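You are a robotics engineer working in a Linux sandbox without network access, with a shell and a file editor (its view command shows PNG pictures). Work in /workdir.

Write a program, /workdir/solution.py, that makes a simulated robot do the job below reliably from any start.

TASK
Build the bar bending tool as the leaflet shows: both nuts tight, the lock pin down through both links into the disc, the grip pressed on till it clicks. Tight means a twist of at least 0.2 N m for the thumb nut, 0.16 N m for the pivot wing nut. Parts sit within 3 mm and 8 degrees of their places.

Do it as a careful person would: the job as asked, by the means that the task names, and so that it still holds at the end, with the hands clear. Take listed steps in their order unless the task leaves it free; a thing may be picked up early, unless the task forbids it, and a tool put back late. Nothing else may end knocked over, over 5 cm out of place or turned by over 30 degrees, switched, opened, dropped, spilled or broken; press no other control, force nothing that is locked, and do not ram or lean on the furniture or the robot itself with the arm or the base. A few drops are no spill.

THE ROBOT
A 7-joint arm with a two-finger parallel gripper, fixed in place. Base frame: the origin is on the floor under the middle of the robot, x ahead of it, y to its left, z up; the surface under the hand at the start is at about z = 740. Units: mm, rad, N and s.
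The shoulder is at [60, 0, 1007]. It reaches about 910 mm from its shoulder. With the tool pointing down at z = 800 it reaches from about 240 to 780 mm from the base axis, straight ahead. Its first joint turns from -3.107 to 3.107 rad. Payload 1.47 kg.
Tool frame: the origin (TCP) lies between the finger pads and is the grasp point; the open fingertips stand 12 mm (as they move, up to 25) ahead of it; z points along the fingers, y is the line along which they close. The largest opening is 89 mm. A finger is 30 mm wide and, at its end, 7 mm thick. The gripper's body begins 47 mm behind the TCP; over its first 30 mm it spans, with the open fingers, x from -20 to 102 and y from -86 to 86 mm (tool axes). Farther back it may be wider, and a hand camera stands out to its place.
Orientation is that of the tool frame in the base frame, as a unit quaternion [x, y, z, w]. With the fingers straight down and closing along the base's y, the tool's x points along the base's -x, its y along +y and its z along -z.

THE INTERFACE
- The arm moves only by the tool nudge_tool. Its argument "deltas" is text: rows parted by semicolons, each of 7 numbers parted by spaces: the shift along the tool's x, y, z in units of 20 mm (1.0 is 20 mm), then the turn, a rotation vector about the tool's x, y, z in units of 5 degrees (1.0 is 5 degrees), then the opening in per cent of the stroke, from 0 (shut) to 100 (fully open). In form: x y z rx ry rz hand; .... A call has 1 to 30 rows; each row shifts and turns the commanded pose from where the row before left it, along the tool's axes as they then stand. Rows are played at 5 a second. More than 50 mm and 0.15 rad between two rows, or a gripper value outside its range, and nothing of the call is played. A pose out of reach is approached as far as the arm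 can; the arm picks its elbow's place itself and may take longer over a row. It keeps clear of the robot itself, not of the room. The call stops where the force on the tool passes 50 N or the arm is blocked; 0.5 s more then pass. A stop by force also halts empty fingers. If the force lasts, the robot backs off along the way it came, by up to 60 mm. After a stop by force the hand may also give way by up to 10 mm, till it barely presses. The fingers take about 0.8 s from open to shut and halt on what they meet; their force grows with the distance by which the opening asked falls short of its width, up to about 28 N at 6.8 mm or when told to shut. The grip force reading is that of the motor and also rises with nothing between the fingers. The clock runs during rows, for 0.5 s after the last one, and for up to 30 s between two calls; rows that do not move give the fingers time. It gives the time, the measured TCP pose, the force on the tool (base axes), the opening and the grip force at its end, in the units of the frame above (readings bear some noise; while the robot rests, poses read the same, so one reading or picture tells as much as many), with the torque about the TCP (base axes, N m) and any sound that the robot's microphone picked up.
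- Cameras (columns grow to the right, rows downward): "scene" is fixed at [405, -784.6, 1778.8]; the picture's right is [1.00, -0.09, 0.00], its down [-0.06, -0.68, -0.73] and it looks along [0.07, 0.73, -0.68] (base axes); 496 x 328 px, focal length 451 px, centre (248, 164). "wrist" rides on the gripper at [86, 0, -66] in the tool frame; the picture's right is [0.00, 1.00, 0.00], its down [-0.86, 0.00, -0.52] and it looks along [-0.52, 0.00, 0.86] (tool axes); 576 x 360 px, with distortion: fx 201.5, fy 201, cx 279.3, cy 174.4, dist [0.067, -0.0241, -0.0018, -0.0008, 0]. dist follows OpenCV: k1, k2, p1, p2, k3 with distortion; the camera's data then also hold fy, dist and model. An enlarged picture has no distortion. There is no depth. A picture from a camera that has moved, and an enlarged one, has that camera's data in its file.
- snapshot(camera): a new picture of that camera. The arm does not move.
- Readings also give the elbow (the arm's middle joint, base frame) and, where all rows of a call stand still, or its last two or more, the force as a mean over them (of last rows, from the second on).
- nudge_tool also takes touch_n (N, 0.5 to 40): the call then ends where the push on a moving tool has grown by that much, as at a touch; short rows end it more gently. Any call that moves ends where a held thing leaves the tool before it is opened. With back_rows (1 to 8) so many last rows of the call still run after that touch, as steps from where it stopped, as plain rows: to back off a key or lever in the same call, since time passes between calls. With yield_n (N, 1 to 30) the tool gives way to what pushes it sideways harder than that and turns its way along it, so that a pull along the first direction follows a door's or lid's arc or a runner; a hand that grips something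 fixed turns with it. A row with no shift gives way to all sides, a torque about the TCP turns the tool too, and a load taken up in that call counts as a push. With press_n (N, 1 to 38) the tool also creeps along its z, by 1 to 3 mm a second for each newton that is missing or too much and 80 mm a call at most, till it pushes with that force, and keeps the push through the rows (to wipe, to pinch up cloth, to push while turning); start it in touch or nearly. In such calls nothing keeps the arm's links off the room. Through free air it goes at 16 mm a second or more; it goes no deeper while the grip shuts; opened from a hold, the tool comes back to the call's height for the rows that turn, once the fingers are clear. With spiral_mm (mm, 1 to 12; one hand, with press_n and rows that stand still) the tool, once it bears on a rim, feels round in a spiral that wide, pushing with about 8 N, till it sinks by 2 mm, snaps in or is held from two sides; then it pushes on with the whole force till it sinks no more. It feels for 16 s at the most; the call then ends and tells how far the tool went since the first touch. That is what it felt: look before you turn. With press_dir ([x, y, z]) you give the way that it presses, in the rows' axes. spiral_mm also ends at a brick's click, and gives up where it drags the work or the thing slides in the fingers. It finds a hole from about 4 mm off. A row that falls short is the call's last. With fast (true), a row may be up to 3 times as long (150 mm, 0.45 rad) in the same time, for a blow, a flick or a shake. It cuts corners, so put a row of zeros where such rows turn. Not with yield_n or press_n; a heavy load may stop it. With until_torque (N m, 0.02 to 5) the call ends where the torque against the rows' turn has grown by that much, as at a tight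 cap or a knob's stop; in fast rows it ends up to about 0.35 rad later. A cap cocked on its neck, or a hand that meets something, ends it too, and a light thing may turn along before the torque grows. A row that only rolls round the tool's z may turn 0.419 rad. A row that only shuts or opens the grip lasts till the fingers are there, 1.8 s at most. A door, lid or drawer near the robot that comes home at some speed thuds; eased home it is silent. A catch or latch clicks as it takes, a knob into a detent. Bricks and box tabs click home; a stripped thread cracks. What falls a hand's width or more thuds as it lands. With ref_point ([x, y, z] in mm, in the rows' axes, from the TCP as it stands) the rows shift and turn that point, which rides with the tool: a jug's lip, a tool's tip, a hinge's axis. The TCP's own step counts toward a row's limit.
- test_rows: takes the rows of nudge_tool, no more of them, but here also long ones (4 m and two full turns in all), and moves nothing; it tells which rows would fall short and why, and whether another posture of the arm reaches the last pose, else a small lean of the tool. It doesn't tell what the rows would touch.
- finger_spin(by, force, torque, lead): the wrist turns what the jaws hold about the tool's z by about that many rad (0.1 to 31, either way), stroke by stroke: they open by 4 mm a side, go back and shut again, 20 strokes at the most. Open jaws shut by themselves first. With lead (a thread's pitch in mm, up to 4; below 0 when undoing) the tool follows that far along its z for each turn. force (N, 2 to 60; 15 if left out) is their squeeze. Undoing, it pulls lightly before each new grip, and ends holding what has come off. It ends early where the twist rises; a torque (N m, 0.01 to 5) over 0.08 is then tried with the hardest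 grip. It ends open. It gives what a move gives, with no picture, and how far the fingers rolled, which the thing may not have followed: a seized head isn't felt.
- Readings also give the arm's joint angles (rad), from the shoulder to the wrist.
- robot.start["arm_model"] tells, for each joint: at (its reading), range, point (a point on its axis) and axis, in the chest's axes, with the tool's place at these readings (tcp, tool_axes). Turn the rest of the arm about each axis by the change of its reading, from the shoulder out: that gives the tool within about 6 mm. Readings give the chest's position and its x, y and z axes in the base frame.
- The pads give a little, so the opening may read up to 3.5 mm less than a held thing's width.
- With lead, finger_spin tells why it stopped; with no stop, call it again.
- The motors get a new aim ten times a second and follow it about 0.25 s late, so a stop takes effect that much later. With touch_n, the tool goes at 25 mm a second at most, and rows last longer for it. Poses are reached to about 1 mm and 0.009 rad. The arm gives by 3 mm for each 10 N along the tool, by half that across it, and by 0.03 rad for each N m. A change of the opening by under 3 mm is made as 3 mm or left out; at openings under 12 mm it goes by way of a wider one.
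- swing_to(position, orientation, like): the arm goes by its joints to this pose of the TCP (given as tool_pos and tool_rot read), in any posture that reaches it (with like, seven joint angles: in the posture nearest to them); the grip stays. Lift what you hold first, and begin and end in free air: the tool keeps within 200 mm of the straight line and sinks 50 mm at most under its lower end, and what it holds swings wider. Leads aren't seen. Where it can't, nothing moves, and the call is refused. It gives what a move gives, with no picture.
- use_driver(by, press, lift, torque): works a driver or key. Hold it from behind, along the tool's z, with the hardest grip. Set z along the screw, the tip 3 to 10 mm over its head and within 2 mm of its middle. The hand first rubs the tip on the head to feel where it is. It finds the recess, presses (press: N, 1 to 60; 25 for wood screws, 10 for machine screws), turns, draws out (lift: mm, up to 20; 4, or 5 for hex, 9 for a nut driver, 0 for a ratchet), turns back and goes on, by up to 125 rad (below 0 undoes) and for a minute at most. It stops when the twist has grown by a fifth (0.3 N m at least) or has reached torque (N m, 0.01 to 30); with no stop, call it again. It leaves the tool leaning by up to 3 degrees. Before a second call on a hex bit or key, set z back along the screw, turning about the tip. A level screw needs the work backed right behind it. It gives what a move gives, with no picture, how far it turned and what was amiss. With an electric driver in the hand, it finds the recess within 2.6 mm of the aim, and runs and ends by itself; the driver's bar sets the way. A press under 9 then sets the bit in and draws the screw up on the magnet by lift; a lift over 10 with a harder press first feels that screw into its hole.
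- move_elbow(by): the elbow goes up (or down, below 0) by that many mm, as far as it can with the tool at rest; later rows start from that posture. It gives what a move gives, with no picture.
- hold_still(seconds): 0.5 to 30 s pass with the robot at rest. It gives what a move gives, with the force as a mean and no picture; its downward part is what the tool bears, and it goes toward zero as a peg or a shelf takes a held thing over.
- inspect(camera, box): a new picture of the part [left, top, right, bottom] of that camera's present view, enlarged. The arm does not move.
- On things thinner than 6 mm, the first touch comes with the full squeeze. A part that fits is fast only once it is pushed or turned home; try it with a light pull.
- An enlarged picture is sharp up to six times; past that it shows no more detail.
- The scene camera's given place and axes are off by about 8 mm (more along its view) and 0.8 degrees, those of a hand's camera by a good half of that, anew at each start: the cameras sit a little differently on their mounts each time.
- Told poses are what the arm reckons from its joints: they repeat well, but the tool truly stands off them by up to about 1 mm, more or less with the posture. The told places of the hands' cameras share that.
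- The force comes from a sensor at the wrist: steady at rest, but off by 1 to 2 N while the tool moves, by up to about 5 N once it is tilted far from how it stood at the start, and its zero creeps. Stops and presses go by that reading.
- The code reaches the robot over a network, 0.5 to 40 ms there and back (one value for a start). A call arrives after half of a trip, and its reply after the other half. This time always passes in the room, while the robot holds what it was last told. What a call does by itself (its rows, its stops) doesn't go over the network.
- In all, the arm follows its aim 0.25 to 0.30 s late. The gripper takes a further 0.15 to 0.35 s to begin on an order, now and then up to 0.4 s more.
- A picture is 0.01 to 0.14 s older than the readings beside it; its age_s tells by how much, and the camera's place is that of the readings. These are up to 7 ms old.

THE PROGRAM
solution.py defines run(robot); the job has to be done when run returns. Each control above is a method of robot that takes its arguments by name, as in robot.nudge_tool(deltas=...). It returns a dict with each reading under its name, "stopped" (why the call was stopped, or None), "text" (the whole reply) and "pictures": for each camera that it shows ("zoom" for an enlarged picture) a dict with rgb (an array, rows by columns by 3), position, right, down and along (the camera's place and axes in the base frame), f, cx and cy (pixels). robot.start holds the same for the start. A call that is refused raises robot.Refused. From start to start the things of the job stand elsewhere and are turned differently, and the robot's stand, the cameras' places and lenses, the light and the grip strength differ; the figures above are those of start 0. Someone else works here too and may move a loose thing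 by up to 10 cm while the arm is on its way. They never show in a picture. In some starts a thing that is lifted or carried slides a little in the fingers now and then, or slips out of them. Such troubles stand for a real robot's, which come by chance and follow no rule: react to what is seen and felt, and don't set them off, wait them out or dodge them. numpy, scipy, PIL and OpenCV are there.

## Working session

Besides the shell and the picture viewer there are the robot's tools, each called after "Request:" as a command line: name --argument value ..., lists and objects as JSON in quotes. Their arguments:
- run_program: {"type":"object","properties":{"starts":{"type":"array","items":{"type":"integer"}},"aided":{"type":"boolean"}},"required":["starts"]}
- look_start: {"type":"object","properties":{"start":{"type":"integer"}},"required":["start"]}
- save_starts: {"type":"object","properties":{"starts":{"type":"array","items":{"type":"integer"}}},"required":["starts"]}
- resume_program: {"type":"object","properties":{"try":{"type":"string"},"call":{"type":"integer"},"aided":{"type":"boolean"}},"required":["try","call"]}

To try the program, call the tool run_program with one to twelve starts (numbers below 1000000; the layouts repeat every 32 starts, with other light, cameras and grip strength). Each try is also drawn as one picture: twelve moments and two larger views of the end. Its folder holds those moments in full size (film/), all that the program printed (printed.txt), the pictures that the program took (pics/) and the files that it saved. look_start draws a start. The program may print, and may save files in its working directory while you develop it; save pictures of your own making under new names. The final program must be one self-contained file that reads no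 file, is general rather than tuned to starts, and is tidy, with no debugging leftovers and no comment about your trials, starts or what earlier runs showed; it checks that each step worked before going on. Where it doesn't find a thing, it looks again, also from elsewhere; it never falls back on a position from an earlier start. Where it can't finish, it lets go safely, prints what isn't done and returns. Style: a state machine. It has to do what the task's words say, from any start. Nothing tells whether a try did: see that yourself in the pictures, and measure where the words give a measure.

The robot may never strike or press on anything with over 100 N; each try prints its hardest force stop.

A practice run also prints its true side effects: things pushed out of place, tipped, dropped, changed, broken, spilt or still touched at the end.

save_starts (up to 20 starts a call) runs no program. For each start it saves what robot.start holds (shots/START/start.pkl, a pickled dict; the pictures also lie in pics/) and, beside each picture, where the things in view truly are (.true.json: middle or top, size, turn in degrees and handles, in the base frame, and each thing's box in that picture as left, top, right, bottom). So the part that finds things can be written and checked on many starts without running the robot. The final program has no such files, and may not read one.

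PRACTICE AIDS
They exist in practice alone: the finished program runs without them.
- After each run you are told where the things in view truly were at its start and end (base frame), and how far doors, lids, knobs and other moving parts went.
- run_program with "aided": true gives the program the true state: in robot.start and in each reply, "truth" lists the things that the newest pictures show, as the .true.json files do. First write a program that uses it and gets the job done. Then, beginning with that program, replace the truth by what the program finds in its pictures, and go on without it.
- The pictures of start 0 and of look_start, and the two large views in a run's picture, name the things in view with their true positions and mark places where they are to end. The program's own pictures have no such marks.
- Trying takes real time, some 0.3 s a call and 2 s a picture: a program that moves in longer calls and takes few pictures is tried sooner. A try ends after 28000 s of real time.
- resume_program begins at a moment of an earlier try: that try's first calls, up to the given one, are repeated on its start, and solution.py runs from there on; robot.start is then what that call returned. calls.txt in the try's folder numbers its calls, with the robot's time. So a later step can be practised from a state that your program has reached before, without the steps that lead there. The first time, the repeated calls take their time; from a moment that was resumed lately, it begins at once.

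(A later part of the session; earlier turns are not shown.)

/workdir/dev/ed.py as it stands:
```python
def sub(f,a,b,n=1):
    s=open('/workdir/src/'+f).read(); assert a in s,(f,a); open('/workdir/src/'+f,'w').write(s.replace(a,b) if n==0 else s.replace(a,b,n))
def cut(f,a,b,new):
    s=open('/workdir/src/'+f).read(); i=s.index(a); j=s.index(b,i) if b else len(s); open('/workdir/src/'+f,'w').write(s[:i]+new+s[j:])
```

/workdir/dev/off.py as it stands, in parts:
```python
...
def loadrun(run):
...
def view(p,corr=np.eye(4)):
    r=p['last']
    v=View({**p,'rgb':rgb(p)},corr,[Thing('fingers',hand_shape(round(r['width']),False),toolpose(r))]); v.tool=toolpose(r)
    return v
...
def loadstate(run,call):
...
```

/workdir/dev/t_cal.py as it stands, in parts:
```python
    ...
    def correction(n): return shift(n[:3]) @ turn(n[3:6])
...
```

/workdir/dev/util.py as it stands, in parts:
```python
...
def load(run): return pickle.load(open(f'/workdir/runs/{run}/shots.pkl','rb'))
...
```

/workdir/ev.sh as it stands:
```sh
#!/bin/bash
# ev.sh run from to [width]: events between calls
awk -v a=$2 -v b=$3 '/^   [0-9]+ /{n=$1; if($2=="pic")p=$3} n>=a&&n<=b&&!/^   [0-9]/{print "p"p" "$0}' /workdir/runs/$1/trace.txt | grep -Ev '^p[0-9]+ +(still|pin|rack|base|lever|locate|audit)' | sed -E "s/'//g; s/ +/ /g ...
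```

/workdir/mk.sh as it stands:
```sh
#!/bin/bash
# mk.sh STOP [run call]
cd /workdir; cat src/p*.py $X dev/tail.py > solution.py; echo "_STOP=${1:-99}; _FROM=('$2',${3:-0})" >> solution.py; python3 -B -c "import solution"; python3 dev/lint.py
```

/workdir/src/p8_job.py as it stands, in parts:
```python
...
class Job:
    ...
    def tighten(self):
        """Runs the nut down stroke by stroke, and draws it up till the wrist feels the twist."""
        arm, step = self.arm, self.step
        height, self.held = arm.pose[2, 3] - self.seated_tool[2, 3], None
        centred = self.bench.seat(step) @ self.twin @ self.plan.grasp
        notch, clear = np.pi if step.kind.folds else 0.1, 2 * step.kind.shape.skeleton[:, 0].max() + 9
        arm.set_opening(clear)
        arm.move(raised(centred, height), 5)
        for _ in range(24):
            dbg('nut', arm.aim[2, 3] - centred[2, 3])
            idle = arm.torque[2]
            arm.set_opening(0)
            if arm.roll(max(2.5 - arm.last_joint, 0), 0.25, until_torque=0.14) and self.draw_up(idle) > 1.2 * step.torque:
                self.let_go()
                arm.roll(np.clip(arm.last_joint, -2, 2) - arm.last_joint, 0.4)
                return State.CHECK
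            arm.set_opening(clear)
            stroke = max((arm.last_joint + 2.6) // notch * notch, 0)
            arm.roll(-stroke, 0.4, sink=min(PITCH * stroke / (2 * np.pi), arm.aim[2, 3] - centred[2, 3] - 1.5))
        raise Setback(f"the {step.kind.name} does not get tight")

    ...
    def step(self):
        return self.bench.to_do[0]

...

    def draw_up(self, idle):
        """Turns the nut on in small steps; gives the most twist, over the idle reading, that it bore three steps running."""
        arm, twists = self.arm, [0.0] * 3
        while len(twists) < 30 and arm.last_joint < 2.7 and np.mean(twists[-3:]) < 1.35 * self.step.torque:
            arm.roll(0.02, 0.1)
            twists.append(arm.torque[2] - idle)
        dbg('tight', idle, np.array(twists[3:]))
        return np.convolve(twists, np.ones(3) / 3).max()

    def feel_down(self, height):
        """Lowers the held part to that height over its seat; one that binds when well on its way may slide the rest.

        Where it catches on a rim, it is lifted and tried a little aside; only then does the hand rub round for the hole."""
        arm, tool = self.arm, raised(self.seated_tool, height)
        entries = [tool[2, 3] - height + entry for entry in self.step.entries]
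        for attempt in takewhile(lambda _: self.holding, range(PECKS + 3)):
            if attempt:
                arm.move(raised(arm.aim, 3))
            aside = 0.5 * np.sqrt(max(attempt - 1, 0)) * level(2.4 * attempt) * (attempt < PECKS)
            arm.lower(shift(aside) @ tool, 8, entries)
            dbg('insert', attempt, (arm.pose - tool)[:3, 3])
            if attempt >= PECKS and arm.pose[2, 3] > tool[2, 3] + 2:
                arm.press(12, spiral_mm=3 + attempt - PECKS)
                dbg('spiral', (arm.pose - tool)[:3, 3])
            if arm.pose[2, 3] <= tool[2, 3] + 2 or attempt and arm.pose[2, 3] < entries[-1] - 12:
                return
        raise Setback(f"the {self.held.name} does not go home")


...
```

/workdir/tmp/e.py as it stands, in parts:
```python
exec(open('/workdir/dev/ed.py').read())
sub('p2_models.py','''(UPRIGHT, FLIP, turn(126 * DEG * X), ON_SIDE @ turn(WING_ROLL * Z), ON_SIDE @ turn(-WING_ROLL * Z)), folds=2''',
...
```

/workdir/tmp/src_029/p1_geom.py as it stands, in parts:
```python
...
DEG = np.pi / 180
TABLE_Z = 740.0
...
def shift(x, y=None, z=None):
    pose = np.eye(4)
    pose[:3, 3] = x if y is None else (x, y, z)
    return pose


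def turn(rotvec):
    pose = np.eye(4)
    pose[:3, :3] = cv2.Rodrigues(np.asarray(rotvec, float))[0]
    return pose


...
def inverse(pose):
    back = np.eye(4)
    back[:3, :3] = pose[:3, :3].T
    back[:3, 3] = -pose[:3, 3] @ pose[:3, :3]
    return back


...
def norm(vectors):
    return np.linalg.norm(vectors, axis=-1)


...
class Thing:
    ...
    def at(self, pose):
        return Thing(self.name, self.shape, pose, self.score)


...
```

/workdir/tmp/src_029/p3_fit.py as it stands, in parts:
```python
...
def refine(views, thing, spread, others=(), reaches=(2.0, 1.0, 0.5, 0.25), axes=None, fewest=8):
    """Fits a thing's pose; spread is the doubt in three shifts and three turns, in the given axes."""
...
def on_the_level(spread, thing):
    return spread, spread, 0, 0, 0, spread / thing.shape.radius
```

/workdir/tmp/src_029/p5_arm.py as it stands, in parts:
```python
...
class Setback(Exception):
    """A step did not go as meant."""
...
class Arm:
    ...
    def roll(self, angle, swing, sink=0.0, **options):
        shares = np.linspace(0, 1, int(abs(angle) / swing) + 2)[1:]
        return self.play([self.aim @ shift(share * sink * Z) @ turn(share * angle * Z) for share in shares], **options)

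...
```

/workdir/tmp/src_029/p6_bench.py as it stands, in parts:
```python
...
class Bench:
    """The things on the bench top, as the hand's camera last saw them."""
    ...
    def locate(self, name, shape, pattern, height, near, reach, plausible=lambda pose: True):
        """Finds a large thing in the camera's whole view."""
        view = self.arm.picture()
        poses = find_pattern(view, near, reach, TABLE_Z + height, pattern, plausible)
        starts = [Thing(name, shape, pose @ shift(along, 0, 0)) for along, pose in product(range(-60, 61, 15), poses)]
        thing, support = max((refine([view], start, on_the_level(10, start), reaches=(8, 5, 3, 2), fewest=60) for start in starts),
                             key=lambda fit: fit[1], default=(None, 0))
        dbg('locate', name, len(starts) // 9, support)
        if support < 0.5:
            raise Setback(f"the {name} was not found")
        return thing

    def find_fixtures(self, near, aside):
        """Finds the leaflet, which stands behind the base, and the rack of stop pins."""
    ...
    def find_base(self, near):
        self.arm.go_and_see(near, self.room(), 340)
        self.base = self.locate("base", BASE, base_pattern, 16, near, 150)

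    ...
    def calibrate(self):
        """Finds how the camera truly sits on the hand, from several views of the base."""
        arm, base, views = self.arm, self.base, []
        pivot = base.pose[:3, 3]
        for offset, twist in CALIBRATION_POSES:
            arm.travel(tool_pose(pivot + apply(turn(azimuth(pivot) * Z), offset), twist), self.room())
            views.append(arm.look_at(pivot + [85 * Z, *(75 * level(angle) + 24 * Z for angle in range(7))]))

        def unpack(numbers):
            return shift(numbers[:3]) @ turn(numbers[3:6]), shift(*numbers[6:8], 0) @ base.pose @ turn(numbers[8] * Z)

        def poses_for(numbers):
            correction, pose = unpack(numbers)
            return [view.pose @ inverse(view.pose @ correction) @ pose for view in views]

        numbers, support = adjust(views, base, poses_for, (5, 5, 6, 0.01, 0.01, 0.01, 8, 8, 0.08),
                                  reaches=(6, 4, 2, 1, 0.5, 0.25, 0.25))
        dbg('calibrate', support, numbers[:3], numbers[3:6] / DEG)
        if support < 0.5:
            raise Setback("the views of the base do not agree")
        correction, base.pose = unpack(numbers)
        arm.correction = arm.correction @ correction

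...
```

View /workdir/tmp/a.png

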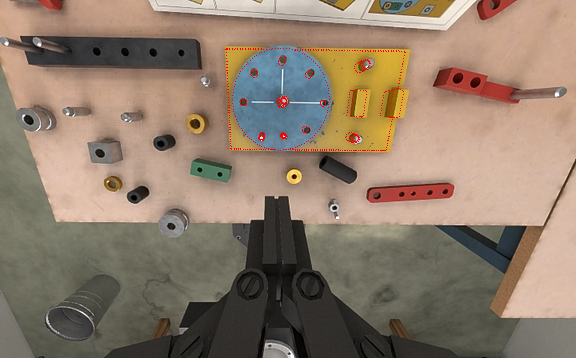

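```bash
cd /workdir && python3 - <<'E'
exec(open('dev/ed.py').read())
sub('p6_bench.py','''        """Finds a large thing in the camera's whole view."""''','''        """Finds a large thing in the camera's whole view, allowing for the camera's own place being off."""''')
sub('p6_bench.py','''        thing, support = max((refine([view], start, on_the_level(10, start), reaches=(8, 5, 3, 2), fewest=60) for start in starts),
                             key=lambda fit: fit[1], default=(None, 0))''','''        fits = (refine([view], start, (10, 10, 8, 0, 0, 10 / shape.radius), (), (8, 5, 3, 2), fewest=60) for start in starts)
        thing, support = max(fits, key=lambda fit: fit[1], default=(None, 0))''')
sub('p6_bench.py','''            raise Setback(f"the {name} was not found")
        return thing''','''            raise Setback(f"the {name} was not found")
        along = view.pose[:3, 2]
        return thing.at(shift(along * (TABLE_Z - thing.pose[2, 3]) / along[2]) @ thing.pose)''')
sub('p6_bench.py','(5, 5, 6, 0.01, 0.01, 0.01, 8, 8, 0.08),\n                                  reaches=(6, 4, 2, 1, 0.5, 0.25, 0.25))','(5, 5, 8, 0.01, 0.01, 0.01, 8, 8, 0.08),\n                                  reaches=(10, 8, 6, 4, 2, 1, 0.5, 0.25, 0.25))')
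E
grep -h '^calibrate' runs/0[23]*/trace.txt | tr -d '[]' | awk '{for(i=3;i<=8;i++){s[i]+=$i*$i; if($i*$i>m[i]*m[i])m[i]=$i}; n++} END{for(i=3;i<=8;i++)printf "%.2f/%.2f ",sqrt(s[i]/n),m[i]; print n}'
cat > tmp/b.py <<'E'
exec(open('/workdir/dev/off.py').read())
def dbg(*a): last.append(a)
class FA:
    def picture(s): return s.views.pop(0)
    def look_at(s,*a): return s.views.pop(0)
    def travel(s,*a): pass
    def go_and_see(s,*a): pass
rng=np.random.default_rng(int(sys.argv[1]))
for run in sorted(glob.glob('/workdir/runs/'+sys.argv[2])):
    run=run.split('/')[-1]
    if run=='030_start48': continue
    start,log,pics=loadrun(run); st=pickle.load(open(f'/workdir/runs/{run}/states.pkl','rb')); j=loadstate(run,min(k for k in st if st[k][3]=='CHOOSE'))
    err=shift(*rng.normal(0,4,2),rng.choice([-16,16]))@turn(rng.normal(0,.5,3)*DEG); corr=j.arm.correction@err; last=[]
    a=FA(); a.correction=corr; a.views=[view(p,corr) for p in pics[1:9]]; b=Bench(a); near=j.bench.base.pose[:3,3]+[8,-8,0]
    try:
        b.find_fixtures(near,0*X); b.find_base(near); e=[norm(getattr(b,n).middle-getattr(j.bench,n).middle) for n in ('leaflet','rack','base')]
        b.calibrate(); print(run,np.array(e),np.array([l[3] for l in last[:3]]),'%.2f'%last[3][1],(inverse(j.arm.correction)@a.correction)[:3,3],flush=True)
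    except Setback as t: print(run,t,last[-1])
E
python3 tmp/b.py 0 '030*' > tmp/o1 & python3 tmp/b.py 1 '028*' > tmp/o2; wait; cat tmp/o1 tmp/o2
```

```text
2.14/5.74 2.36/-5.72 4.22/10.22 0.26/0.64 0.31/1.15 0.25/-0.52 63
030_start33 [5.64 2.89 0.77] [0.85 0.82 0.83] 0.77 [ 0.01  0.   -0.  ]
030_start34 [6.17 6.78 5.76] [0.9  0.67 0.83] 0.78 [ 0.02 -0.   -0.  ]
030_start39 [6.46 5.31 6.61] [0.86 0.75 0.78] 0.71 [ 0.01 -0.02 -0.  ]
030_start40 [7.23 8.01 1.63] [0.87 0.79 0.8 ] 0.76 [0.   0.01 0.  ]
030_start43 [6.79 7.   6.19] [0.91 0.8  0.77] 0.69 [0.01 0.   0.  ]
030_start45 [5.06 4.8  4.4 ] [0.9  0.82 0.84] 0.76 [-0.01 -0.02 -0.  ]
030_start46 [4.12 2.38 4.28] [0.9  0.81 0.81] 0.75 [-0.02 -0.01 -0.  ]
028_start12 [5.36 7.69 8.97] [0.85 0.81 0.84] 0.78 [-0.01  0.    0.  ]
028_start13 [1.62 3.04 1.96] [0.92 0.83 0.81] 0.73 [-0.01  0.01  0.  ]
028_start16 [4.63 3.53 4.3 ] [0.86 0.8  0.78] 0.70 [ 0.01 -0.   -0.  ]
028_start18 [3.58 0.78 3.05] [0.92 0.79 0.84] 0.77 [-0.01  0.    0.  ]
028_start19 [10.91 12.25  9.91] [0.83 0.8  0.8 ] 0.71 [0.01 0.01 0.01]
028_start20 [6.46 6.06 5.44] [0.93 0.76 0.76] 0.73 [0.01 0.03 0.01]
028_start7 [4.73 3.88 5.65] [0.9  0.82 0.8 ] 0.75 [ 0.03 -0.01 -0.01]
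028_start9 [3.28 0.07 3.4 ] [0.9  0.83 0.82] 0.76 [ 0.   -0.01 -0.01]
```

```bash
cd /workdir && for d in runs/030*; do echo -n "$(basename $d): "; awk '/^==/{s=$3} /^insert/{if($2>0)m[s]=$2} /^spiral/{sp=sp" sp"s} END{for(k in m)printf "%s:%s ",k,m[k]; print sp}' $d/trace.txt; done; ./ev.sh 030_start39 275 345 70; grep -h '^tight' runs/030*/trace.txt | tr -d '[]' | awk '{printf "%s ", $NF} END{print ""}'; grep -h '^press' runs/030*/trace.txt | grep True | awk '{printf "%s ",$2}'
```

```text
030_start33: 2:2 14:4 19:1 
030_start34: 19:2 
030_start39: 14:1 19:1 
030_start40: 19:1 
030_start43: 14:1 18:1 19:2 
030_start45: 0:1 4:1 9:1 19:1 
030_start46: 2:1 19:1 
030_start48: 
p104 seen [347 164 744] [lever link/1/0 0.85, lever link/1/0 0.59, lev;p104 second 0.85;p104 plan True 2.28 [70 0 26.14] [ 0 0 -1];TAKE@277;p105 hover 0.86 [ 0.13 -0.41 0 ];p106 in hand 0.75 [-0.23 0.51 0.66] [ 0 -0.15 -0.03];ALIGN@283;p107 in hand 0.67 [-0.23 -0.63 5.63] [-0.02 -2.86 -0.01];INSERT@288;p108 insert 0 [ 0.5 -0.77 8.56];p108 !! INSERT the lever link does not go home
RECOVER@289;REVIEW@290;p110 check 0.81 [-1.51 -0.95 -0.39] -1.72;CHECK@294;p111 check 0.83 [-1.53 -1.09 -0.44] -1.72
CHOOSE@297;p113 seen [260 737 752] [large former/1/0 0.76];p113 made out large former 0.68 [259.98 737.26 751.5 ] [-0 -0.01 1 ];p113 second 0.68;p113 plan True 3.13 [ 2.27 0 -2.97] [0.26 0 0.97];TAKE@299;p114 hover 0.71 [-0.03 0.08 0 ];p115 in hand 0.75 [-0.09 -0.16 -0.62] [-0.03 0.25 -0 ];ALIGN@305;p116 in hand 0.75 [ 0.02 0.12 -0.06] [0.01 0.18 0 ];INSERT@310;p117 insert 0 [ 0.96 -0.33 0.14];CHECK@313;p118 check 0.72 [ 0.98 -0.35 0.5 ] -0.00
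CHOOSE@314;p119 seen [ 60 634 760] [shouldered pin/1/0 0.84, stop roller/1/0 0.27;p119 second 0.84;p119 plan True 0.69 [ 0 0 36.22] [ 0 0 -1];TAKE@316;p120 hover 0.79 [ 0.07 -0.06 0 ];p121 in hand 0.66 [-0.04 0.11 0.16] [ 0.03 0.3 -0 ];ALIGN@322;p122 in hand 0.61 [-0.16 0.21 -0.09] [ 0.04 -0.05 -0 ];INSERT@327;p123 insert 0 [ 0.19 -0.53 -0.27];CHECK@330;p124 check 0.83 [-0.08 0.18 -0.38] -0.00
CHOOSE@333;p126 seen [224 264 760] [shouldered pin/1/0 0.80, plain stop pin/1/0 0;p126 second 0.80;p126 plan True 0.49 [ 0 0 36.22] [ 0 0 -1];TAKE@335;p127 hover 0.84 [0.19 0.19 0 ];p128 in hand 0.69 [ 0.23 -0.65 0.02] [-0 0.08 -0 ];ALIGN@341;p129 in hand 0.70 [-0.39 0.14 -0.02] [0.02 0.02 0 ];
0.31 0.23 0.31 0.21 0.38 0.25 0.34 0.18 0.31 0.23 0.3 0.23 0.32 0.24 
38 30 30 38 30 30 30 
```

```bash
cd /workdir && grep -H '^tight' runs/030*/trace.txt | sed 's/runs.030_//; s/.trace.txt//' | cut -c1-220; ls runs/030_start40; cat runs/030_start40/printed.txt; grep -n "tight" -A4 runs/030_start40/trace.txt | tail -5 | cut -c1-200
```

```text
start33:tight 0.01 [0.03 0.06 0.02 0.06 0.08 0.11 0.14 0.15 0.07 0.19 0.16 0.24 0.25 0.22 0.31 0.21 0.31]
start33:tight 0.02 [ 0.04  0.04  0.04  0.03  0.02  0.   -0.01 -0.02 -0.05  0.02  0.04  0.07  0.09  0.08  0.11  0.09  0.13  0.14  0.15  0.16  0.16  0.19  0.2   0.21  0.22  0.23]
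start34:tight 0.00 [0.12 0.13 0.05 0.13 0.13 0.11 0.15 0.13 0.09 0.21 0.22 0.14 0.27 0.23 0.07 0.3  0.32 0.31]
start34:tight 0.01 [ 0.02  0.02  0.01  0.   -0.01 -0.03 -0.05  0.    0.04  0.04  0.06  0.07  0.08  0.09  0.1   0.09  0.13  0.14  0.15  0.16  0.17  0.19  0.2   0.21  0.21  0.22  0.21]
start39:tight 0.01 [0.15 0.16 0.27 0.22 0.23 0.31 0.38]
start39:tight 0.00 [ 0.07  0.07  0.06  0.05  0.03  0.02  0.01 -0.02 -0.01  0.03  0.07  0.07  0.1   0.11  0.11  0.13  0.14  0.14  0.17  0.19  0.19  0.19  0.21  0.25]
start40:tight 0.00 [0.   0.06 0.12 0.14 0.11 0.14 0.15 0.15 0.17 0.15 0.15 0.13 0.06 0.06 0.17 0.21 0.24 0.26 0.26 0.19 0.28 0.31 0.34]
start40:tight -0.01 [ 0.09  0.09  0.08  0.07  0.07  0.07  0.05  0.04  0.03  0.02  0.01 -0.03 -0.01  0.03  0.07  0.11  0.13  0.12  0.14  0.16  0.17  0.19  0.19  0.2   0.18]
start43:tight 0.00 [0.21 0.14 0.3  0.23 0.31]
start43:tight 0.00 [ 0.07  0.1   0.09  0.08  0.07  0.05  0.05  0.03  0.03  0.01 -0.03  0.    0.04  0.09  0.1   0.1   0.13  0.14  0.16  0.16  0.17  0.19  0.18  0.21  0.22  0.23]
start45:tight -0.01 [0.27 0.26 0.24 0.27 0.28 0.3 ]
start45:tight -0.02 [0.18 0.18 0.2  0.2  0.22 0.23]
start46:tight 0.00 [0.21 0.23 0.3  0.32]
start46:tight 0.01 [ 0.02  0.02 -0.02 -0.01  0.03  0.04  0.05  0.07  0.08  0.09  0.1   0.1   0.12  0.13  0.14  0.14  0.15  0.18  0.18  0.21  0.2   0.23  0.24]
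calls.txt
film
film.png
log.pkl
pics
printed.txt
solution.py
states.pkl
trace.txt
The bending tool is built.
948:tight -0.01 [ 0.09  0.09  0.08  0.07  0.07  0.07  0.05  0.04  0.03  0.02  0.01 -0.03 -0.01  0.03  0.07  0.11  0.13  0.12  0.14  0.16  0.17  0.19  0.19  0.2   0.18]
949-   535 t897.2 nudge_ n1  p[552.1,195.1,841.2] F[0.5,0.0,0.2] T[0.0,0.07,-0.02] w23.5/0.2 j7 2.714 
950-   536 t899.4 nudge_ n8  p[552.0,195.5,902.1] F[0.7,0.1,-0.2] T[-0.02,0.09,-0.02] w23.5/0.0 j7 2.74 
951-   537 t900.3 nudge_ n2  p[551.9,195.4,901.7] F[0.4,0.3,-0.1] T[-0.05,0.05,-0.01] w23.5/0.0 j7 2.011 
952-== CHECK 17 wing nut @537
```

```bash
cd /workdir && python3 - <<'E'
exec(open('dev/ed.py').read())
sub('p8_job.py','and self.draw_up(idle) > 1.2 * step.torque:','and self.draw_up(idle):')
cut('p8_job.py','    def draw_up','    def feel_down','''    def draw_up(self, idle):
        """Turns the nut on in small steps; True if it bore well over the twist asked for three steps running."""
        arm, twists = self.arm, [0.0] * 3
        while len(twists) < 40 and np.mean(twists[-3:]) < 1.35 * self.step.torque:
            if arm.last_joint > 2.7:
                return False
            arm.roll(0.02, 0.1)
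            twists.append(arm.torque[2] - idle)
        dbg('tight', idle, np.array(twists[3:]))
        return np.convolve(twists, np.ones(3) / 3).max() > 1.2 * self.step.torque

''')
E
./mk.sh
```

```text
(no output)
```

Request:
run_program --starts '[48,32,35,36,37,38,41,42,44,47,49,50]' --aided true

```text
start 48: the program ran to its end; ended at 1146 s after 632 calls; force stops 0; side effects: none; picture: runs/031_start48/film.png
truly, at the start (base frame, mm): bender base middle [670.0, -62.0, 783.0], turned -90.0 degrees; anvil block middle [557.0, 107.0, 751.0], turned -103.0 degrees; plain stop pin middle [735.0, 335.0, 771.0], turned -90.0 degrees; plain stop pin middle [735.0, 295.0, 771.0], turned -90.0 degrees; stop roller middle [605.0, 180.0, 753.0], turned 9.0 degrees; stop roller middle [511.0, 240.0, 753.0], turned -89.0 degrees; lever link middle [516.0, -253.0, 744.0], turned -85.0 degrees; lever link middle [842.0, -355.0, 744.0], turned -54.0 degrees; large former middle [453.0, 185.0, 752.0], turned 99.0 degrees; shouldered pin middle [697.0, 100.0, 760.0], turned -93.0 degrees; shouldered pin middle [652.0, 303.0, 760.0], turned 15.0 degrees; shouldered pin middle [645.0, 221.0, 760.0], turned -100.0 degrees; pressure roller middle [636.0, 124.0, 752.0], turned 153.0 degrees; lever handle middle [697.0, -321.0, 771.0], turned -101.0 degrees; thrust washer middle [527.0, 288.0, 744.0], turned -160.0 degrees; lock pin middle [800.0, 337.0, 747.0], turned -6.0 degrees
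truly, at the end (base frame, mm): bender base middle [670.0, -62.0, 783.0], turned -90.0 degrees; anvil block middle [620.0, 3.0, 775.0], turned -90.0 degrees; plain stop pin middle [629.0, -51.0, 775.0], turned 124.0 degrees; plain stop pin middle [711.0, 31.0, 775.0], turned -105.0 degrees; stop roller middle [711.0, 32.0, 777.0], turned -9.0 degrees; stop roller middle [629.0, -51.0, 777.0], turned 167.0 degrees; lever link middle [670.0, -72.0, 768.0], turned -90.0 degrees; lever link middle [670.0, -72.0, 800.0], turned -90.0 degrees; large former middle [670.0, -10.0, 784.0], turned 69.0 degrees; shouldered pin middle [670.0, -134.0, 784.0], turned 132.0 degrees; shouldered pin middle [670.0, -55.0, 784.0], turned -103.0 degrees; shouldered pin middle [670.0, -106.0, 784.0], turned -130.0 degrees; pressure roller middle [670.0, -55.0, 784.0], turned 77.0 degrees; lever handle middle [669.0, -161.0, 803.0], turned -90.0 degrees; thrust washer middle [670.0, -9.0, 808.0], turned -164.0 degrees; lock pin middle [670.0, -75.0, 787.0], turned 78.0 degrees
The bending tool is built.

start 32: the program ran to its end; ended at 40 s after 37 calls; force stops 0; side effects: none; picture: runs/031_start32/film.png
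truly, at the start (base frame, mm): bender base middle [526.0, 288.0, 783.0], turned -50.0 degrees; anvil block middle [207.0, 369.0, 751.0], turned 20.0 degrees; plain stop pin middle [305.0, 621.0, 771.0], turned -48.0 degrees; plain stop pin middle [331.0, 591.0, 771.0], turned -48.0 degrees; stop roller middle [285.0, 479.0, 753.0], turned 144.0 degrees; stop roller middle [176.0, 533.0, 753.0], turned 84.0 degrees; lever link middle [809.0, 171.0, 744.0], turned 53.0 degrees; lever link middle [779.0, -13.0, 744.0], turned -107.0 degrees; large former middle [421.0, 637.0, 752.0], turned -112.0 degrees; shouldered pin middle [229.0, 575.0, 760.0], turned -14.0 degrees; shouldered pin middle [387.0, 415.0, 760.0], turned -135.0 degrees; shouldered pin middle [149.0, 409.0, 760.0], turned -132.0 degrees; pressure roller middle [322.0, 220.0, 752.0], turned -47.0 degrees; lever handle middle [633.0, 98.0, 771.0], turned -162.0 degrees; thrust washer middle [268.0, 680.0, 744.0], turned 25.0 degrees; lock pin middle [345.0, 444.0, 747.0], turned 151.0 degrees
truly, at the end (base frame, mm): bender base middle [526.0, 288.0, 783.0], turned -50.0 degrees; anvil block middle [207.0, 369.0, 751.0], turned 20.0 degrees; plain stop pin middle [305.0, 621.0, 771.0], turned -48.0 degrees; plain stop pin middle [331.0, 591.0, 771.0], turned -48.0 degrees; stop roller middle [285.0, 479.0, 753.0], turned 144.0 degrees; stop roller middle [176.0, 533.0, 753.0], turned 84.0 degrees; lever link middle [809.0, 171.0, 744.0], turned 53.0 degrees; lever link middle [779.0, -13.0, 744.0], turned -107.0 degrees; large former middle [421.0, 637.0, 752.0], turned -112.0 degrees; shouldered pin middle [229.0, 575.0, 760.0], turned -14.0 degrees; shouldered pin middle [387.0, 415.0, 760.0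], turned -135.0 degrees; shouldered pin middle [149.0, 409.0, 760.0], turned -132.0 degrees; pressure roller middle [322.0, 220.0, 752.0], turned -47.0 degrees; lever handle middle [633.0, 98.0, 771.0], turned -162.0 degrees; thrust washer middle [268.0, 680.0, 744.0], turned 25.0 degrees; lock pin middle [345.0, 444.0, 747.0], turned 151.0 degrees
Not done: square former, small former, anvil block, thumb nut, plain stop pin, plain stop pin, stop roller, stop roller, lever link, large former, shouldered pin, shouldered pin, shouldered pin, pressure roller, lever handle, lever link, thrust washer, wing nut, lock pin, grip.

start 35: the program ran to its end; ended at 976 s after 568 calls; force stops 0; side effects: none; picture: runs/031_start35/film.png
truly, at the start (base frame, mm): bender base middle [452.0, 42.0, 783.0], turned -88.0 degrees; anvil block middle [456.0, 303.0, 751.0], turned 108.0 degrees; plain stop pin middle [544.0, 433.0, 771.0], turned -93.0 degrees; plain stop pin middle [542.0, 394.0, 771.0], turned -93.0 degrees; stop roller middle [416.0, 231.0, 753.0], turned -176.0 degrees; stop roller middle [380.0, 463.0, 753.0], turned 53.0 degrees; lever link middle [329.0, -371.0, 744.0], turned -158.0 degrees; lever link middle [329.0, -78.0, 744.0], turned -89.0 degrees; large former middle [721.0, 307.0, 752.0], turned -59.0 degrees; shouldered pin middle [713.0, 425.0, 760.0], turned 43.0 degrees; shouldered pin middle [498.0, 491.0, 760.0], turned -65.0 degrees; shouldered pin middle [273.0, 37.0, 760.0], turned 12.0 degrees; pressure roller middle [275.0, 308.0, 752.0], turned -122.0 degrees; lever handle middle [397.0, -229.0, 771.0], turned 41.0 degrees; thrust washer middle [327.0, 446.0, 744.0], turned 106.0 degrees; lock pin middle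 [436.0, 431.0, 747.0], turned -173.0 degrees
truly, at the end (base frame, mm): bender base middle [452.0, 42.0, 783.0], turned -88.0 degrees; anvil block middle [399.0, 105.0, 775.0], turned 92.0 degrees; plain stop pin middle [489.0, 137.0, 775.0], turned -132.0 degrees; plain stop pin middle [411.0, 52.0, 775.0], turned -166.0 degrees; stop roller middle [489.0, 137.0, 777.0], turned 174.0 degrees; stop roller middle [411.0, 51.0, 777.0], turned 105.0 degrees; lever link middle [452.0, 33.0, 800.0], turned -88.0 degrees; lever link middle [452.0, 32.0, 768.0], turned -87.0 degrees; large former middle [449.0, 94.0, 784.0], turned 168.0 degrees; shouldered pin middle [455.0, -29.0, 784.0], turned 123.0 degrees; shouldered pin middle [453.0, -1.0, 784.0], turned -2.0 degrees; pressure roller middle [452.0, 50.0, 784.0], turned 121.0 degrees; lever handle middle [456.0, -56.0, 803.0], turned -87.0 degrees; thrust washer middle [449.0, 95.0, 808.0], turned 138.0 degrees; lock pin middle [452.0, 29.0, 787.0], turned 165.0 degrees; small former middle [509.0, -25.0, 760.0], turned -60.0 degrees
The bending tool is built.

start 36: the program ran to its end; ended at 1175 s after 660 calls; force stops 0; side effects: none; picture: runs/031_start36/film.png
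truly, at the start (base frame, mm): bender base middle [520.0, 88.0, 783.0], turned -90.0 degrees; anvil block middle [426.0, 351.0, 751.0], turned -157.0 degrees; plain stop pin middle [585.0, 485.0, 771.0], turned -90.0 degrees; plain stop pin middle [585.0, 445.0, 771.0], turned -90.0 degrees; stop roller middle [374.0, 54.0, 753.0], turned -138.0 degrees; stop roller middle [324.0, 520.0, 753.0], turned -90.0 degrees; lever link middle [529.0, -122.0, 744.0], turned -172.0 degrees; lever link middle [399.0, -234.0, 744.0], turned -74.0 degrees; large former middle [350.0, 247.0, 752.0], turned -59.0 degrees; shouldered pin middle [346.0, 372.0, 760.0], turned -42.0 degrees; shouldered pin middle [434.0, 410.0, 760.0], turned 21.0 degrees; shouldered pin middle [714.0, 325.0, 760.0], turned 47.0 degrees; pressure roller middle [508.0, 365.0, 752.0], turned 172.0 degrees; lever handle middle [527.0, -230.0, 771.0], turned -23.0 degrees; thrust washer middle [339.0, 471.0, 744.0], turned 136.0 degrees; lock pin middle [694.0, 479.0, 747.0], turned -150.0 degrees
truly, at the end (base frame, mm): bender base middle [520.0, 88.0, 783.0], turned -90.0 degrees; anvil block middle [470.0, 152.0, 775.0], turned -90.0 degrees; plain stop pin middle [479.0, 99.0, 775.0], turned -40.0 degrees; plain stop pin middle [561.0, 181.0, 775.0], turned -135.0 degrees; stop roller middle [561.0, 181.0, 777.0], turned -143.0 degrees; stop roller middle [478.0, 99.0, 777.0], turned 131.0 degrees; lever link middle [519.0, 78.0, 768.0], turned -90.0 degrees; lever link middle [519.0, 78.0, 800.0], turned -91.0 degrees; large former middle [520.0, 140.0, 784.0], turned -89.0 degrees; shouldered pin middle [519.0, 44.0, 784.0], turned -100.0 degrees; shouldered pin middle [520.0, 95.0, 784.0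], turned 66.0 degrees; shouldered pin middle [519.0, 16.0, 784.0], turned 146.0 degrees; pressure roller middle [520.0, 95.0, 784.0], turned -141.0 degrees; lever handle middle [520.0, -12.0, 803.0], turned -88.0 degrees; thrust washer middle [520.0, 140.0, 808.0], turned 165.0 degrees; lock pin middle [519.0, 74.0, 787.0], turned 51.0 degrees
The bending tool is built.

start 37: the program ran to its end; ended at 1004 s after 593 calls; force stops 0; side effects: none; picture: runs/031_start37/film.png
truly, at the start (base frame, mm): bender base middle [583.0, 289.0, 783.0], turned -44.0 degrees; anvil block middle [195.0, 518.0, 751.0], turned 42.0 degrees; plain stop pin middle [351.0, 626.0, 771.0], turned -44.0 degrees; plain stop pin middle [380.0, 598.0, 771.0], turned -44.0 degrees; stop roller middle [295.0, 471.0, 753.0], turned 143.0 degrees; stop roller middle [212.0, 433.0, 753.0], turned -153.0 degrees; lever link middle [607.0, 67.0, 744.0], turned -131.0 degrees; lever link middle [823.0, 226.0, 744.0], turned 52.0 degrees; large former middle [373.0, 450.0, 752.0], turned 46.0 degrees; shouldered pin middle [243.0, 382.0, 760.0], turned -140.0 degrees; shouldered pin middle [302.0, 605.0, 760.0], turned 155.0 degrees; shouldered pin middle [247.0, 550.0, 760.0], turned 32.0 degrees; pressure roller middle [402.0, 305.0, 752.0], turned -64.0 degrees; lever handle middle [806.0, 58.0, 771.0], turned -5.0 degrees; thrust washer middle [406.0, 729.0, 744.0], turned 107.0 degrees; lock pin middle [454.0, 216.0, 747.0], turned -138.0 degrees
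truly, at the end (base frame, mm): bender base middle [583.0, 289.0, 783.0], turned -44.0 degrees; anvil block middle [502.0, 297.0, 775.0], turned -44.0 degrees; plain stop pin middle [546.0, 267.0, 775.0], turned -56.0 degrees; plain stop pin middle [545.0, 384.0, 775.0], turned -59.0 degrees; stop roller middle [545.0, 384.0, 777.0], turned 129.0 degrees; stop roller middle [546.0, 267.0, 777.0], turned 112.0 degrees; lever link middle [590.0, 283.0, 768.0], turned -44.0 degrees; lever link middle [590.0, 282.0, 800.0], turned -44.0 degrees; large former middle [546.0, 325.0, 784.0], turned 17.0 degrees; shouldered pin middle [615.0, 258.0, 784.0], turned -166.0 degrees; shouldered pin middle [635.0, 239.0, 784.0], turned 58.0 degrees; shouldered pin middle [578.0, 294.0, 784.0], turned -86.0 degrees; pressure roller middle [578.0, 294.0, 784.0], turned -153.0 degrees; lever handle middle [654.0, 220.0, 803.0], turned -45.0 degrees; thrust washer middle [546.0, 326.0, 808.0], turned 2.0 degrees; lock pin middle [593.0, 280.0, 787.0], turned 155.0 degrees
The bending tool is built.

start 38: the program ran to its end; ended at 1274 s after 706 calls; force stops 0; side effects: none; picture: runs/031_start38/film.png
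truly, at the start (base frame, mm): bender base middle [631.0, 202.0, 783.0], turned -49.0 degrees; anvil block middle [353.0, 258.0, 751.0], turned -64.0 degrees; plain stop pin middle [354.0, 544.0, 771.0], turned -45.0 degrees; plain stop pin middle [382.0, 516.0, 771.0], turned -45.0 degrees; stop roller middle [417.0, 290.0, 753.0], turned 88.0 degrees; stop roller middle [317.0, 338.0, 753.0], turned 119.0 degrees; lever link middle [791.0, -48.0, 744.0], turned 132.0 degrees; lever link middle [900.0, 135.0, 744.0], turned 89.0 degrees; large former middle [382.0, 173.0, 752.0], turned 61.0 degrees; shouldered pin middle [422.0, 608.0, 760.0], turned -159.0 degrees; shouldered pin middle [303.0, 388.0, 760.0], turned -114.0 degrees; shouldered pin middle [225.0, 462.0, 760.0], turned 63.0 degrees; pressure roller middle [467.0, 645.0, 752.0], turned -78.0 degrees; lever handle middle [629.0, -32.0, 771.0], turned -173.0 degrees; thrust washer middle [478.0, 542.0, 744.0], turned -62.0 degrees; lock pin middle [438.0, 107.0, 747.0], turned -13.0 degrees
truly, at the end (base frame, mm): bender base middle [631.0, 202.0, 783.0], turned -49.0 degrees; anvil block middle [552.0, 217.0, 775.0], turned 132.0 degrees; plain stop pin middle [593.0, 183.0, 775.0], turned -105.0 degrees; plain stop pin middle [600.0, 300.0, 775.0], turned -93.0 degrees; stop roller middle [600.0, 300.0, 777.0], turned 39.0 degrees; stop roller middle [593.0, 184.0, 777.0], turned 27.0 degrees; lever link middle [638.0, 195.0, 768.0], turned -49.0 degrees; lever link middle [637.0, 195.0, 800.0], turned -49.0 degrees; large former middle [596.0, 242.0, 784.0], turned 88.0 degrees; shouldered pin middle [626.0, 208.0, 784.0], turned 94.0 degrees; shouldered pin middle [660.0, 169.0, 784.0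], turned -163.0 degrees; shouldered pin middle [679.0, 148.0, 784.0], turned -55.0 degrees; pressure roller middle [626.0, 208.0, 784.0], turned -117.0 degrees; lever handle middle [696.0, 128.0, 803.0], turned -48.0 degrees; thrust washer middle [597.0, 241.0, 808.0], turned -142.0 degrees; lock pin middle [640.0, 191.0, 787.0], turned 158.0 degrees
The bending tool is built.

start 41: the program ran to its end; ended at 1147 s after 657 calls; force stops 0; side effects: none; picture: runs/031_start41/film.png
truly, at the start (base frame, mm): bender base middle [523.0, -187.0, 783.0], turned -88.0 degrees; anvil block middle [322.0, 123.0, 751.0], turned -70.0 degrees; plain stop pin middle [585.0, 235.0, 771.0], turned -90.0 degrees; plain stop pin middle [585.0, 195.0, 771.0], turned -90.0 degrees; stop roller middle [652.0, 103.0, 753.0], turned -114.0 degrees; stop roller middle [528.0, 7.0, 753.0], turned 77.0 degrees; lever link middle [714.0, -477.0, 744.0], turned 6.0 degrees; lever link middle [539.0, -485.0, 744.0], turned -8.0 degrees; large former middle [716.0, 143.0, 752.0], turned 89.0 degrees; shouldered pin middle [476.0, 269.0, 760.0], turned -39.0 degrees; shouldered pin middle [373.0, 33.0, 760.0], turned 79.0 degrees; shouldered pin middle [401.0, -80.0, 760.0], turned -129.0 degrees; pressure roller middle [446.0, 145.0, 752.0], turned 22.0 degrees; lever handle middle [361.0, -259.0, 771.0], turned 95.0 degrees; thrust washer middle [423.0, 30.0, 744.0], turned -158.0 degrees; lock pin middle [339.0, -101.0, 747.0], turned 28.0 degrees
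truly, at the end (base frame, mm): bender base middle [522.0, -187.0, 783.0], turned -88.0 degrees; anvil block middle [470.0, -124.0, 775.0], turned 92.0 degrees; plain stop pin middle [560.0, -92.0, 775.0], turned -118.0 degrees; plain stop pin middle [481.0, -176.0, 775.0], turned -102.0 degrees; stop roller middle [560.0, -92.0, 777.0], turned -141.0 degrees; stop roller middle [481.0, -176.0, 777.0], turned 3.0 degrees; lever link middle [522.0, -196.0, 800.0], turned -88.0 degrees; lever link middle [523.0, -196.0, 768.0], turned -88.0 degrees; large former middle [520.0, -134.0, 784.0], turned 36.0 degrees; shouldered pin middle [523.0, -230.0, 784.0], turned -99.0 degrees; shouldered pin middle [524.0, -258.0, 784.0], turned -9.0 degrees; shouldered pin middle [522.0, -179.0, 784.0], turned 158.0 degrees; pressure roller middle [522.0, -179.0, 784.0], turned -52.0 degrees; lever handle middle [526.0, -285.0, 803.0], turned -87.0 degrees; thrust washer middle [520.0, -134.0, 808.0], turned 114.0 degrees; lock pin middle [523.0, -200.0, 787.0], turned 117.0 degrees
The bending tool is built.

start 42: the program ran to its end; ended at 1040 s after 635 calls; force stops 0; side effects: none; picture: runs/031_start42/film.png
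truly, at the start (base frame, mm): bender base middle [447.0, 288.0, 783.0], turned -45.0 degrees; anvil block middle [359.0, 184.0, 751.0], turned 0.0 degrees; plain stop pin middle [219.0, 593.0, 771.0], turned -44.0 degrees; plain stop pin middle [248.0, 565.0, 771.0], turned -44.0 degrees; stop roller middle [402.0, 50.0, 753.0], turned -6.0 degrees; stop roller middle [94.0, 540.0, 753.0], turned -45.0 degrees; lever link middle [734.0, 45.0, 744.0], turned 54.0 degrees; lever link middle [569.0, -21.0, 744.0], turned 132.0 degrees; large former middle [275.0, 399.0, 752.0], turned 148.0 degrees; shouldered pin middle [214.0, 345.0, 760.0], turned -159.0 degrees; shouldered pin middle [382.0, 648.0, 760.0], turned -100.0 degrees; shouldered pin middle [148.0, 579.0, 760.0], turned 79.0 degrees; pressure roller middle [284.0, 243.0, 752.0], turned 35.0 degrees; lever handle middle [550.0, 139.0, 771.0], turned -128.0 degrees; thrust washer middle [167.0, 373.0, 744.0], turned -114.0 degrees; lock pin middle [354.0, 565.0, 747.0], turned 107.0 degrees
truly, at the end (base frame, mm): bender base middle [447.0, 288.0, 783.0], turned -45.0 degrees; anvil block middle [367.0, 298.0, 775.0], turned -45.0 degrees; plain stop pin middle [410.0, 268.0, 775.0], turned -76.0 degrees; plain stop pin middle [410.0, 383.0, 775.0], turned -60.0 degrees; stop roller middle [410.0, 383.0, 777.0], turned 23.0 degrees; stop roller middle [410.0, 268.0, 777.0], turned -165.0 degrees; lever link middle [454.0, 281.0, 768.0], turned -45.0 degrees; lever link middle [454.0, 281.0, 800.0], turned -45.0 degrees; large former middle [410.0, 326.0, 784.0], turned 87.0 degrees; shouldered pin middle [442.0, 294.0, 784.0], turned 97.0 degrees; shouldered pin middle [498.0, 238.0, 784.0],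 turned 109.0 degrees; shouldered pin middle [478.0, 257.0, 784.0], turned 35.0 degrees; pressure roller middle [442.0, 293.0, 784.0], turned -26.0 degrees; lever handle middle [518.0, 219.0, 803.0], turned -44.0 degrees; thrust washer middle [410.0, 325.0, 808.0], turned -145.0 degrees; lock pin middle [457.0, 278.0, 787.0], turned 153.0 degrees
The bending tool is built.

start 44: the program ran to its end; ended at 56 s after 60 calls; force stops 0; side effects: none; picture: runs/031_start44/film.png
truly, at the start (base frame, mm): bender base middle [622.0, -115.0, 783.0], turned -90.0 degrees; anvil block middle [867.0, 177.0, 751.0], turned 92.0 degrees; plain stop pin middle [688.0, 324.0, 771.0], turned -94.0 degrees; plain stop pin middle [686.0, 284.0, 771.0], turned -94.0 degrees; stop roller middle [414.0, -37.0, 753.0], turned 43.0 degrees; stop roller middle [435.0, 253.0, 753.0], turned -103.0 degrees; lever link middle [721.0, -473.0, 744.0], turned 52.0 degrees; lever link middle [606.0, -488.0, 744.0], turned 96.0 degrees; large former middle [535.0, 118.0, 752.0], turned -112.0 degrees; shouldered pin middle [572.0, 338.0, 760.0], turned -173.0 degrees; shouldered pin middle [563.0, 255.0, 760.0], turned -100.0 degrees; shouldered pin middle [448.0, 23.0, 760.0], turned -109.0 degrees; pressure roller middle [754.0, 336.0, 752.0], turned -121.0 degrees; lever handle middle [463.0, -211.0, 771.0], turned -147.0 degrees; thrust washer middle [498.0, 294.0, 744.0], turned 25.0 degrees; lock pin middle [452.0, 153.0, 747.0], turned 93.0 degrees
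truly, at the end (base frame, mm): bender base middle [622.0, -115.0, 783.0], turned -90.0 degrees; anvil block middle [867.0, 177.0, 751.0], turned 92.0 degrees; plain stop pin middle [688.0, 324.0, 771.0], turned -94.0 degrees; plain stop pin middle [686.0, 284.0, 771.0], turned -94.0 degrees; stop roller middle [414.0, -37.0, 753.0], turned 43.0 degrees; stop roller middle [435.0, 253.0, 753.0], turned -103.0 degrees; lever link middle [721.0, -473.0, 744.0], turned 52.0 degrees; lever link middle [606.0, -488.0, 744.0], turned 96.0 degrees; large former middle [535.0, 118.0, 752.0], turned -112.0 degrees; shouldered pin middle [572.0, 338.0, 760.0], turned -173.0 degrees; shouldered pin middle [563.0, 255.0, 760.0], turned -100.0 degrees; shouldered pin middle [448.0, 23.0, 760.0], turned -109.0 degrees; pressure roller middle [754.0, 336.0, 752.0], turned -121.0 degrees; lever handle middle [463.0, -211.0, 771.0], turned -147.0 degrees; thrust washer middle [498.0, 294.0, 744.0], turned 25.0 degrees; lock pin middle [452.0, 153.0, 747.0], turned 93.0 degrees
Not done: square former, small former, anvil block, thumb nut, plain stop pin, plain stop pin, stop roller, stop roller, lever link, large former, shouldered pin, shouldered pin, shouldered pin, pressure roller, lever handle, lever link, thrust washer, wing nut, lock pin, grip.

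start 47: the program ran to its end; ended at 1170 s after 663 calls; force stops 0; side effects: none; picture: runs/031_start47/film.png
truly, at the start (base frame, mm): bender base middle [249.0, -409.0, 783.0], turned -133.0 degrees; anvil block middle [350.0, -231.0, 751.0], turned 161.0 degrees; plain stop pin middle [612.0, -175.0, 771.0], turned -141.0 degrees; plain stop pin middle [581.0, -200.0, 771.0], turned -141.0 degrees; stop roller middle [383.0, -152.0, 753.0], turned 10.0 degrees; stop roller middle [687.0, -327.0, 753.0], turned -116.0 degrees; lever link middle [67.0, -766.0, 744.0], turned 91.0 degrees; lever link middle [147.0, -674.0, 744.0], turned 126.0 degrees; large former middle [459.0, -136.0, 752.0], turned 40.0 degrees; shouldered pin middle [514.0, -66.0, 760.0], turned 124.0 degrees; shouldered pin middle [558.0, -357.0, 760.0], turned -99.0 degrees; shouldered pin middle [359.0, -88.0, 760.0], turned -77.0 degrees; pressure roller middle [623.0, -378.0, 752.0], turned 167.0 degrees; lever handle middle [-27.0, -549.0, 771.0], turned -120.0 degrees; thrust washer middle [222.0, -234.0, 744.0], turned 120.0 degrees; lock pin middle [114.0, -346.0, 747.0], turned 89.0 degrees
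truly, at the end (base frame, mm): bender base middle [249.0, -409.0, 783.0], turned -133.0 degrees; anvil block middle [256.0, -328.0, 775.0], turned 47.0 degrees; plain stop pin middle [226.0, -372.0, 775.0], turned -167.0 degrees; plain stop pin middle [342.0, -368.0, 775.0], turned -163.0 degrees; stop roller middle [342.0, -368.0, 777.0], turned -18.0 degrees; stop roller middle [226.0, -373.0, 777.0], turned 37.0 degrees; lever link middle [242.0, -416.0, 800.0], turned -133.0 degrees; lever link middle [243.0, -416.0, 768.0], turned -133.0 degrees; large former middle [285.0, -370.0, 784.0], turned -18.0 degrees; shouldered pin middle [219.0, -441.0, 784.0], turned 59.0 degrees; shouldered pin middle [200.0, -462.0, 784.0], turned 105.0 degrees; shouldered pin middle [254.0, -403.0, 784.0], turned 171.0 degrees; pressure roller middle [254.0, -404.0, 784.0], turned -11.0 degrees; lever handle middle [182.0, -481.0, 803.0], turned -133.0 degrees; thrust washer middle [285.0, -370.0, 808.0], turned 46.0 degrees; lock pin middle [240.0, -419.0, 787.0], turned 151.0 degrees
The bending tool is built.

start 49: the program ran to its end; ended at 1016 s after 571 calls; force stops 0; side effects: none; picture: runs/031_start49/film.png
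truly, at the start (base frame, mm): bender base middle [420.0, 285.0, 783.0], turned -48.0 degrees; anvil block middle [160.0, 523.0, 751.0], turned 164.0 degrees; plain stop pin middle [199.0, 626.0, 771.0], turned -46.0 degrees; plain stop pin middle [226.0, 597.0, 771.0], turned -46.0 degrees; stop roller middle [87.0, 421.0, 753.0], turned 108.0 degrees; stop roller middle [78.0, 504.0, 753.0], turned 64.0 degrees; lever link middle [623.0, 149.0, 744.0], turned 1.0 degrees; lever link middle [374.0, 152.0, 744.0], turned -49.0 degrees; large former middle [225.0, 452.0, 752.0], turned -117.0 degrees; shouldered pin middle [250.0, 509.0, 760.0], turned 98.0 degrees; shouldered pin middle [277.0, 395.0, 760.0], turned -32.0 degrees; shouldered pin middle [136.0, 455.0, 760.0], turned 88.0 degrees; pressure roller middle [166.0, 373.0, 752.0], turned -41.0 degrees; lever handle middle [398.0, 51.0, 771.0], turned 130.0 degrees; thrust washer middle [56.0, 568.0, 744.0], turned 122.0 degrees; lock pin middle [268.0, 255.0, 747.0], turned 5.0 degrees
truly, at the end (base frame, mm): bender base middle [420.0, 285.0, 783.0], turned -48.0 degrees; anvil block middle [340.0, 299.0, 775.0], turned 132.0 degrees; plain stop pin middle [382.0, 266.0, 775.0], turned -79.0 degrees; plain stop pin middle [388.0, 382.0, 775.0], turned -48.0 degrees; stop roller middle [382.0, 266.0, 777.0], turned -10.0 degrees; stop roller middle [389.0, 382.0, 777.0], turned 33.0 degrees; lever link middle [427.0, 278.0, 768.0], turned -48.0 degrees; lever link middle [426.0, 278.0, 800.0], turned -48.0 degrees; large former middle [385.0, 324.0, 784.0], turned -151.0 degrees; shouldered pin middle [469.0, 232.0, 784.0], turned 9.0 degrees; shouldered pin middle [415.0, 291.0, 784.0], turned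 -140.0 degrees; shouldered pin middle [450.0, 253.0, 784.0], turned 36.0 degrees; pressure roller middle [415.0, 290.0, 784.0], turned -134.0 degrees; lever handle middle [486.0, 212.0, 803.0], turned -49.0 degrees; thrust washer middle [385.0, 324.0, 808.0], turned 73.0 degrees; lock pin middle [429.0, 275.0, 787.0], turned -172.0 degrees
The bending tool is built.

start 50: the program ran to its end; ended at 1095 s after 607 calls; force stops 0; side effects: none; picture: runs/031_start50/film.png
truly, at the start (base frame, mm): bender base middle [484.0, 8.0, 783.0], turned -89.0 degrees; anvil block middle [354.0, -91.0, 751.0], turned -46.0 degrees; plain stop pin middle [585.0, 385.0, 771.0], turned -90.0 degrees; plain stop pin middle [585.0, 345.0, 771.0], turned -90.0 degrees; stop roller middle [426.0, 202.0, 753.0], turned -80.0 degrees; stop roller middle [553.0, 450.0, 753.0], turned 56.0 degrees; lever link middle [569.0, -331.0, 744.0], turned -68.0 degrees; lever link middle [483.0, -365.0, 744.0], turned -88.0 degrees; large former middle [660.0, 256.0, 752.0], turned 100.0 degrees; shouldered pin middle [756.0, 284.0, 760.0], turned 25.0 degrees; shouldered pin middle [644.0, 389.0, 760.0], turned 105.0 degrees; shouldered pin middle [721.0, 299.0, 760.0], turned -173.0 degrees; pressure roller middle [497.0, 369.0, 752.0], turned -8.0 degrees; lever handle middle [484.0, -215.0, 771.0], turned -178.0 degrees; thrust washer middle [478.0, 430.0, 744.0], turned -171.0 degrees; lock pin middle [348.0, 20.0, 747.0], turned -111.0 degrees
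truly, at the end (base frame, mm): bender base middle [484.0, 8.0, 783.0], turned -89.0 degrees; anvil block middle [433.0, 71.0, 775.0], turned 91.0 degrees; plain stop pin middle [443.0, 19.0, 775.0], turned -119.0 degrees; plain stop pin middle [523.0, 102.0, 775.0], turned -88.0 degrees; stop roller middle [524.0, 102.0, 777.0], turned -97.0 degrees; stop roller middle [444.0, 19.0, 777.0], turned -62.0 degrees; lever link middle [485.0, -2.0, 800.0], turned -88.0 degrees; lever link middle [485.0, -2.0, 768.0], turned -88.0 degrees; large former middle [483.0, 60.0, 784.0], turned 57.0 degrees; shouldered pin middle [487.0, -64.0, 784.0], turned -121.0 degrees; shouldered pin middle [485.0, 15.0, 784.0], turned 168.0 degrees; shouldered pin middle [486.0, -36.0, 784.0], turned -178.0 degrees; pressure roller middle [485.0, 16.0, 784.0], turned -111.0 degrees; lever handle middle [487.0, -90.0, 803.0], turned -88.0 degrees; thrust washer middle [483.0, 60.0, 808.0], turned -168.0 degrees; lock pin middle [485.0, -6.0, 787.0], turned 126.0 degrees
The bending tool is built.
```

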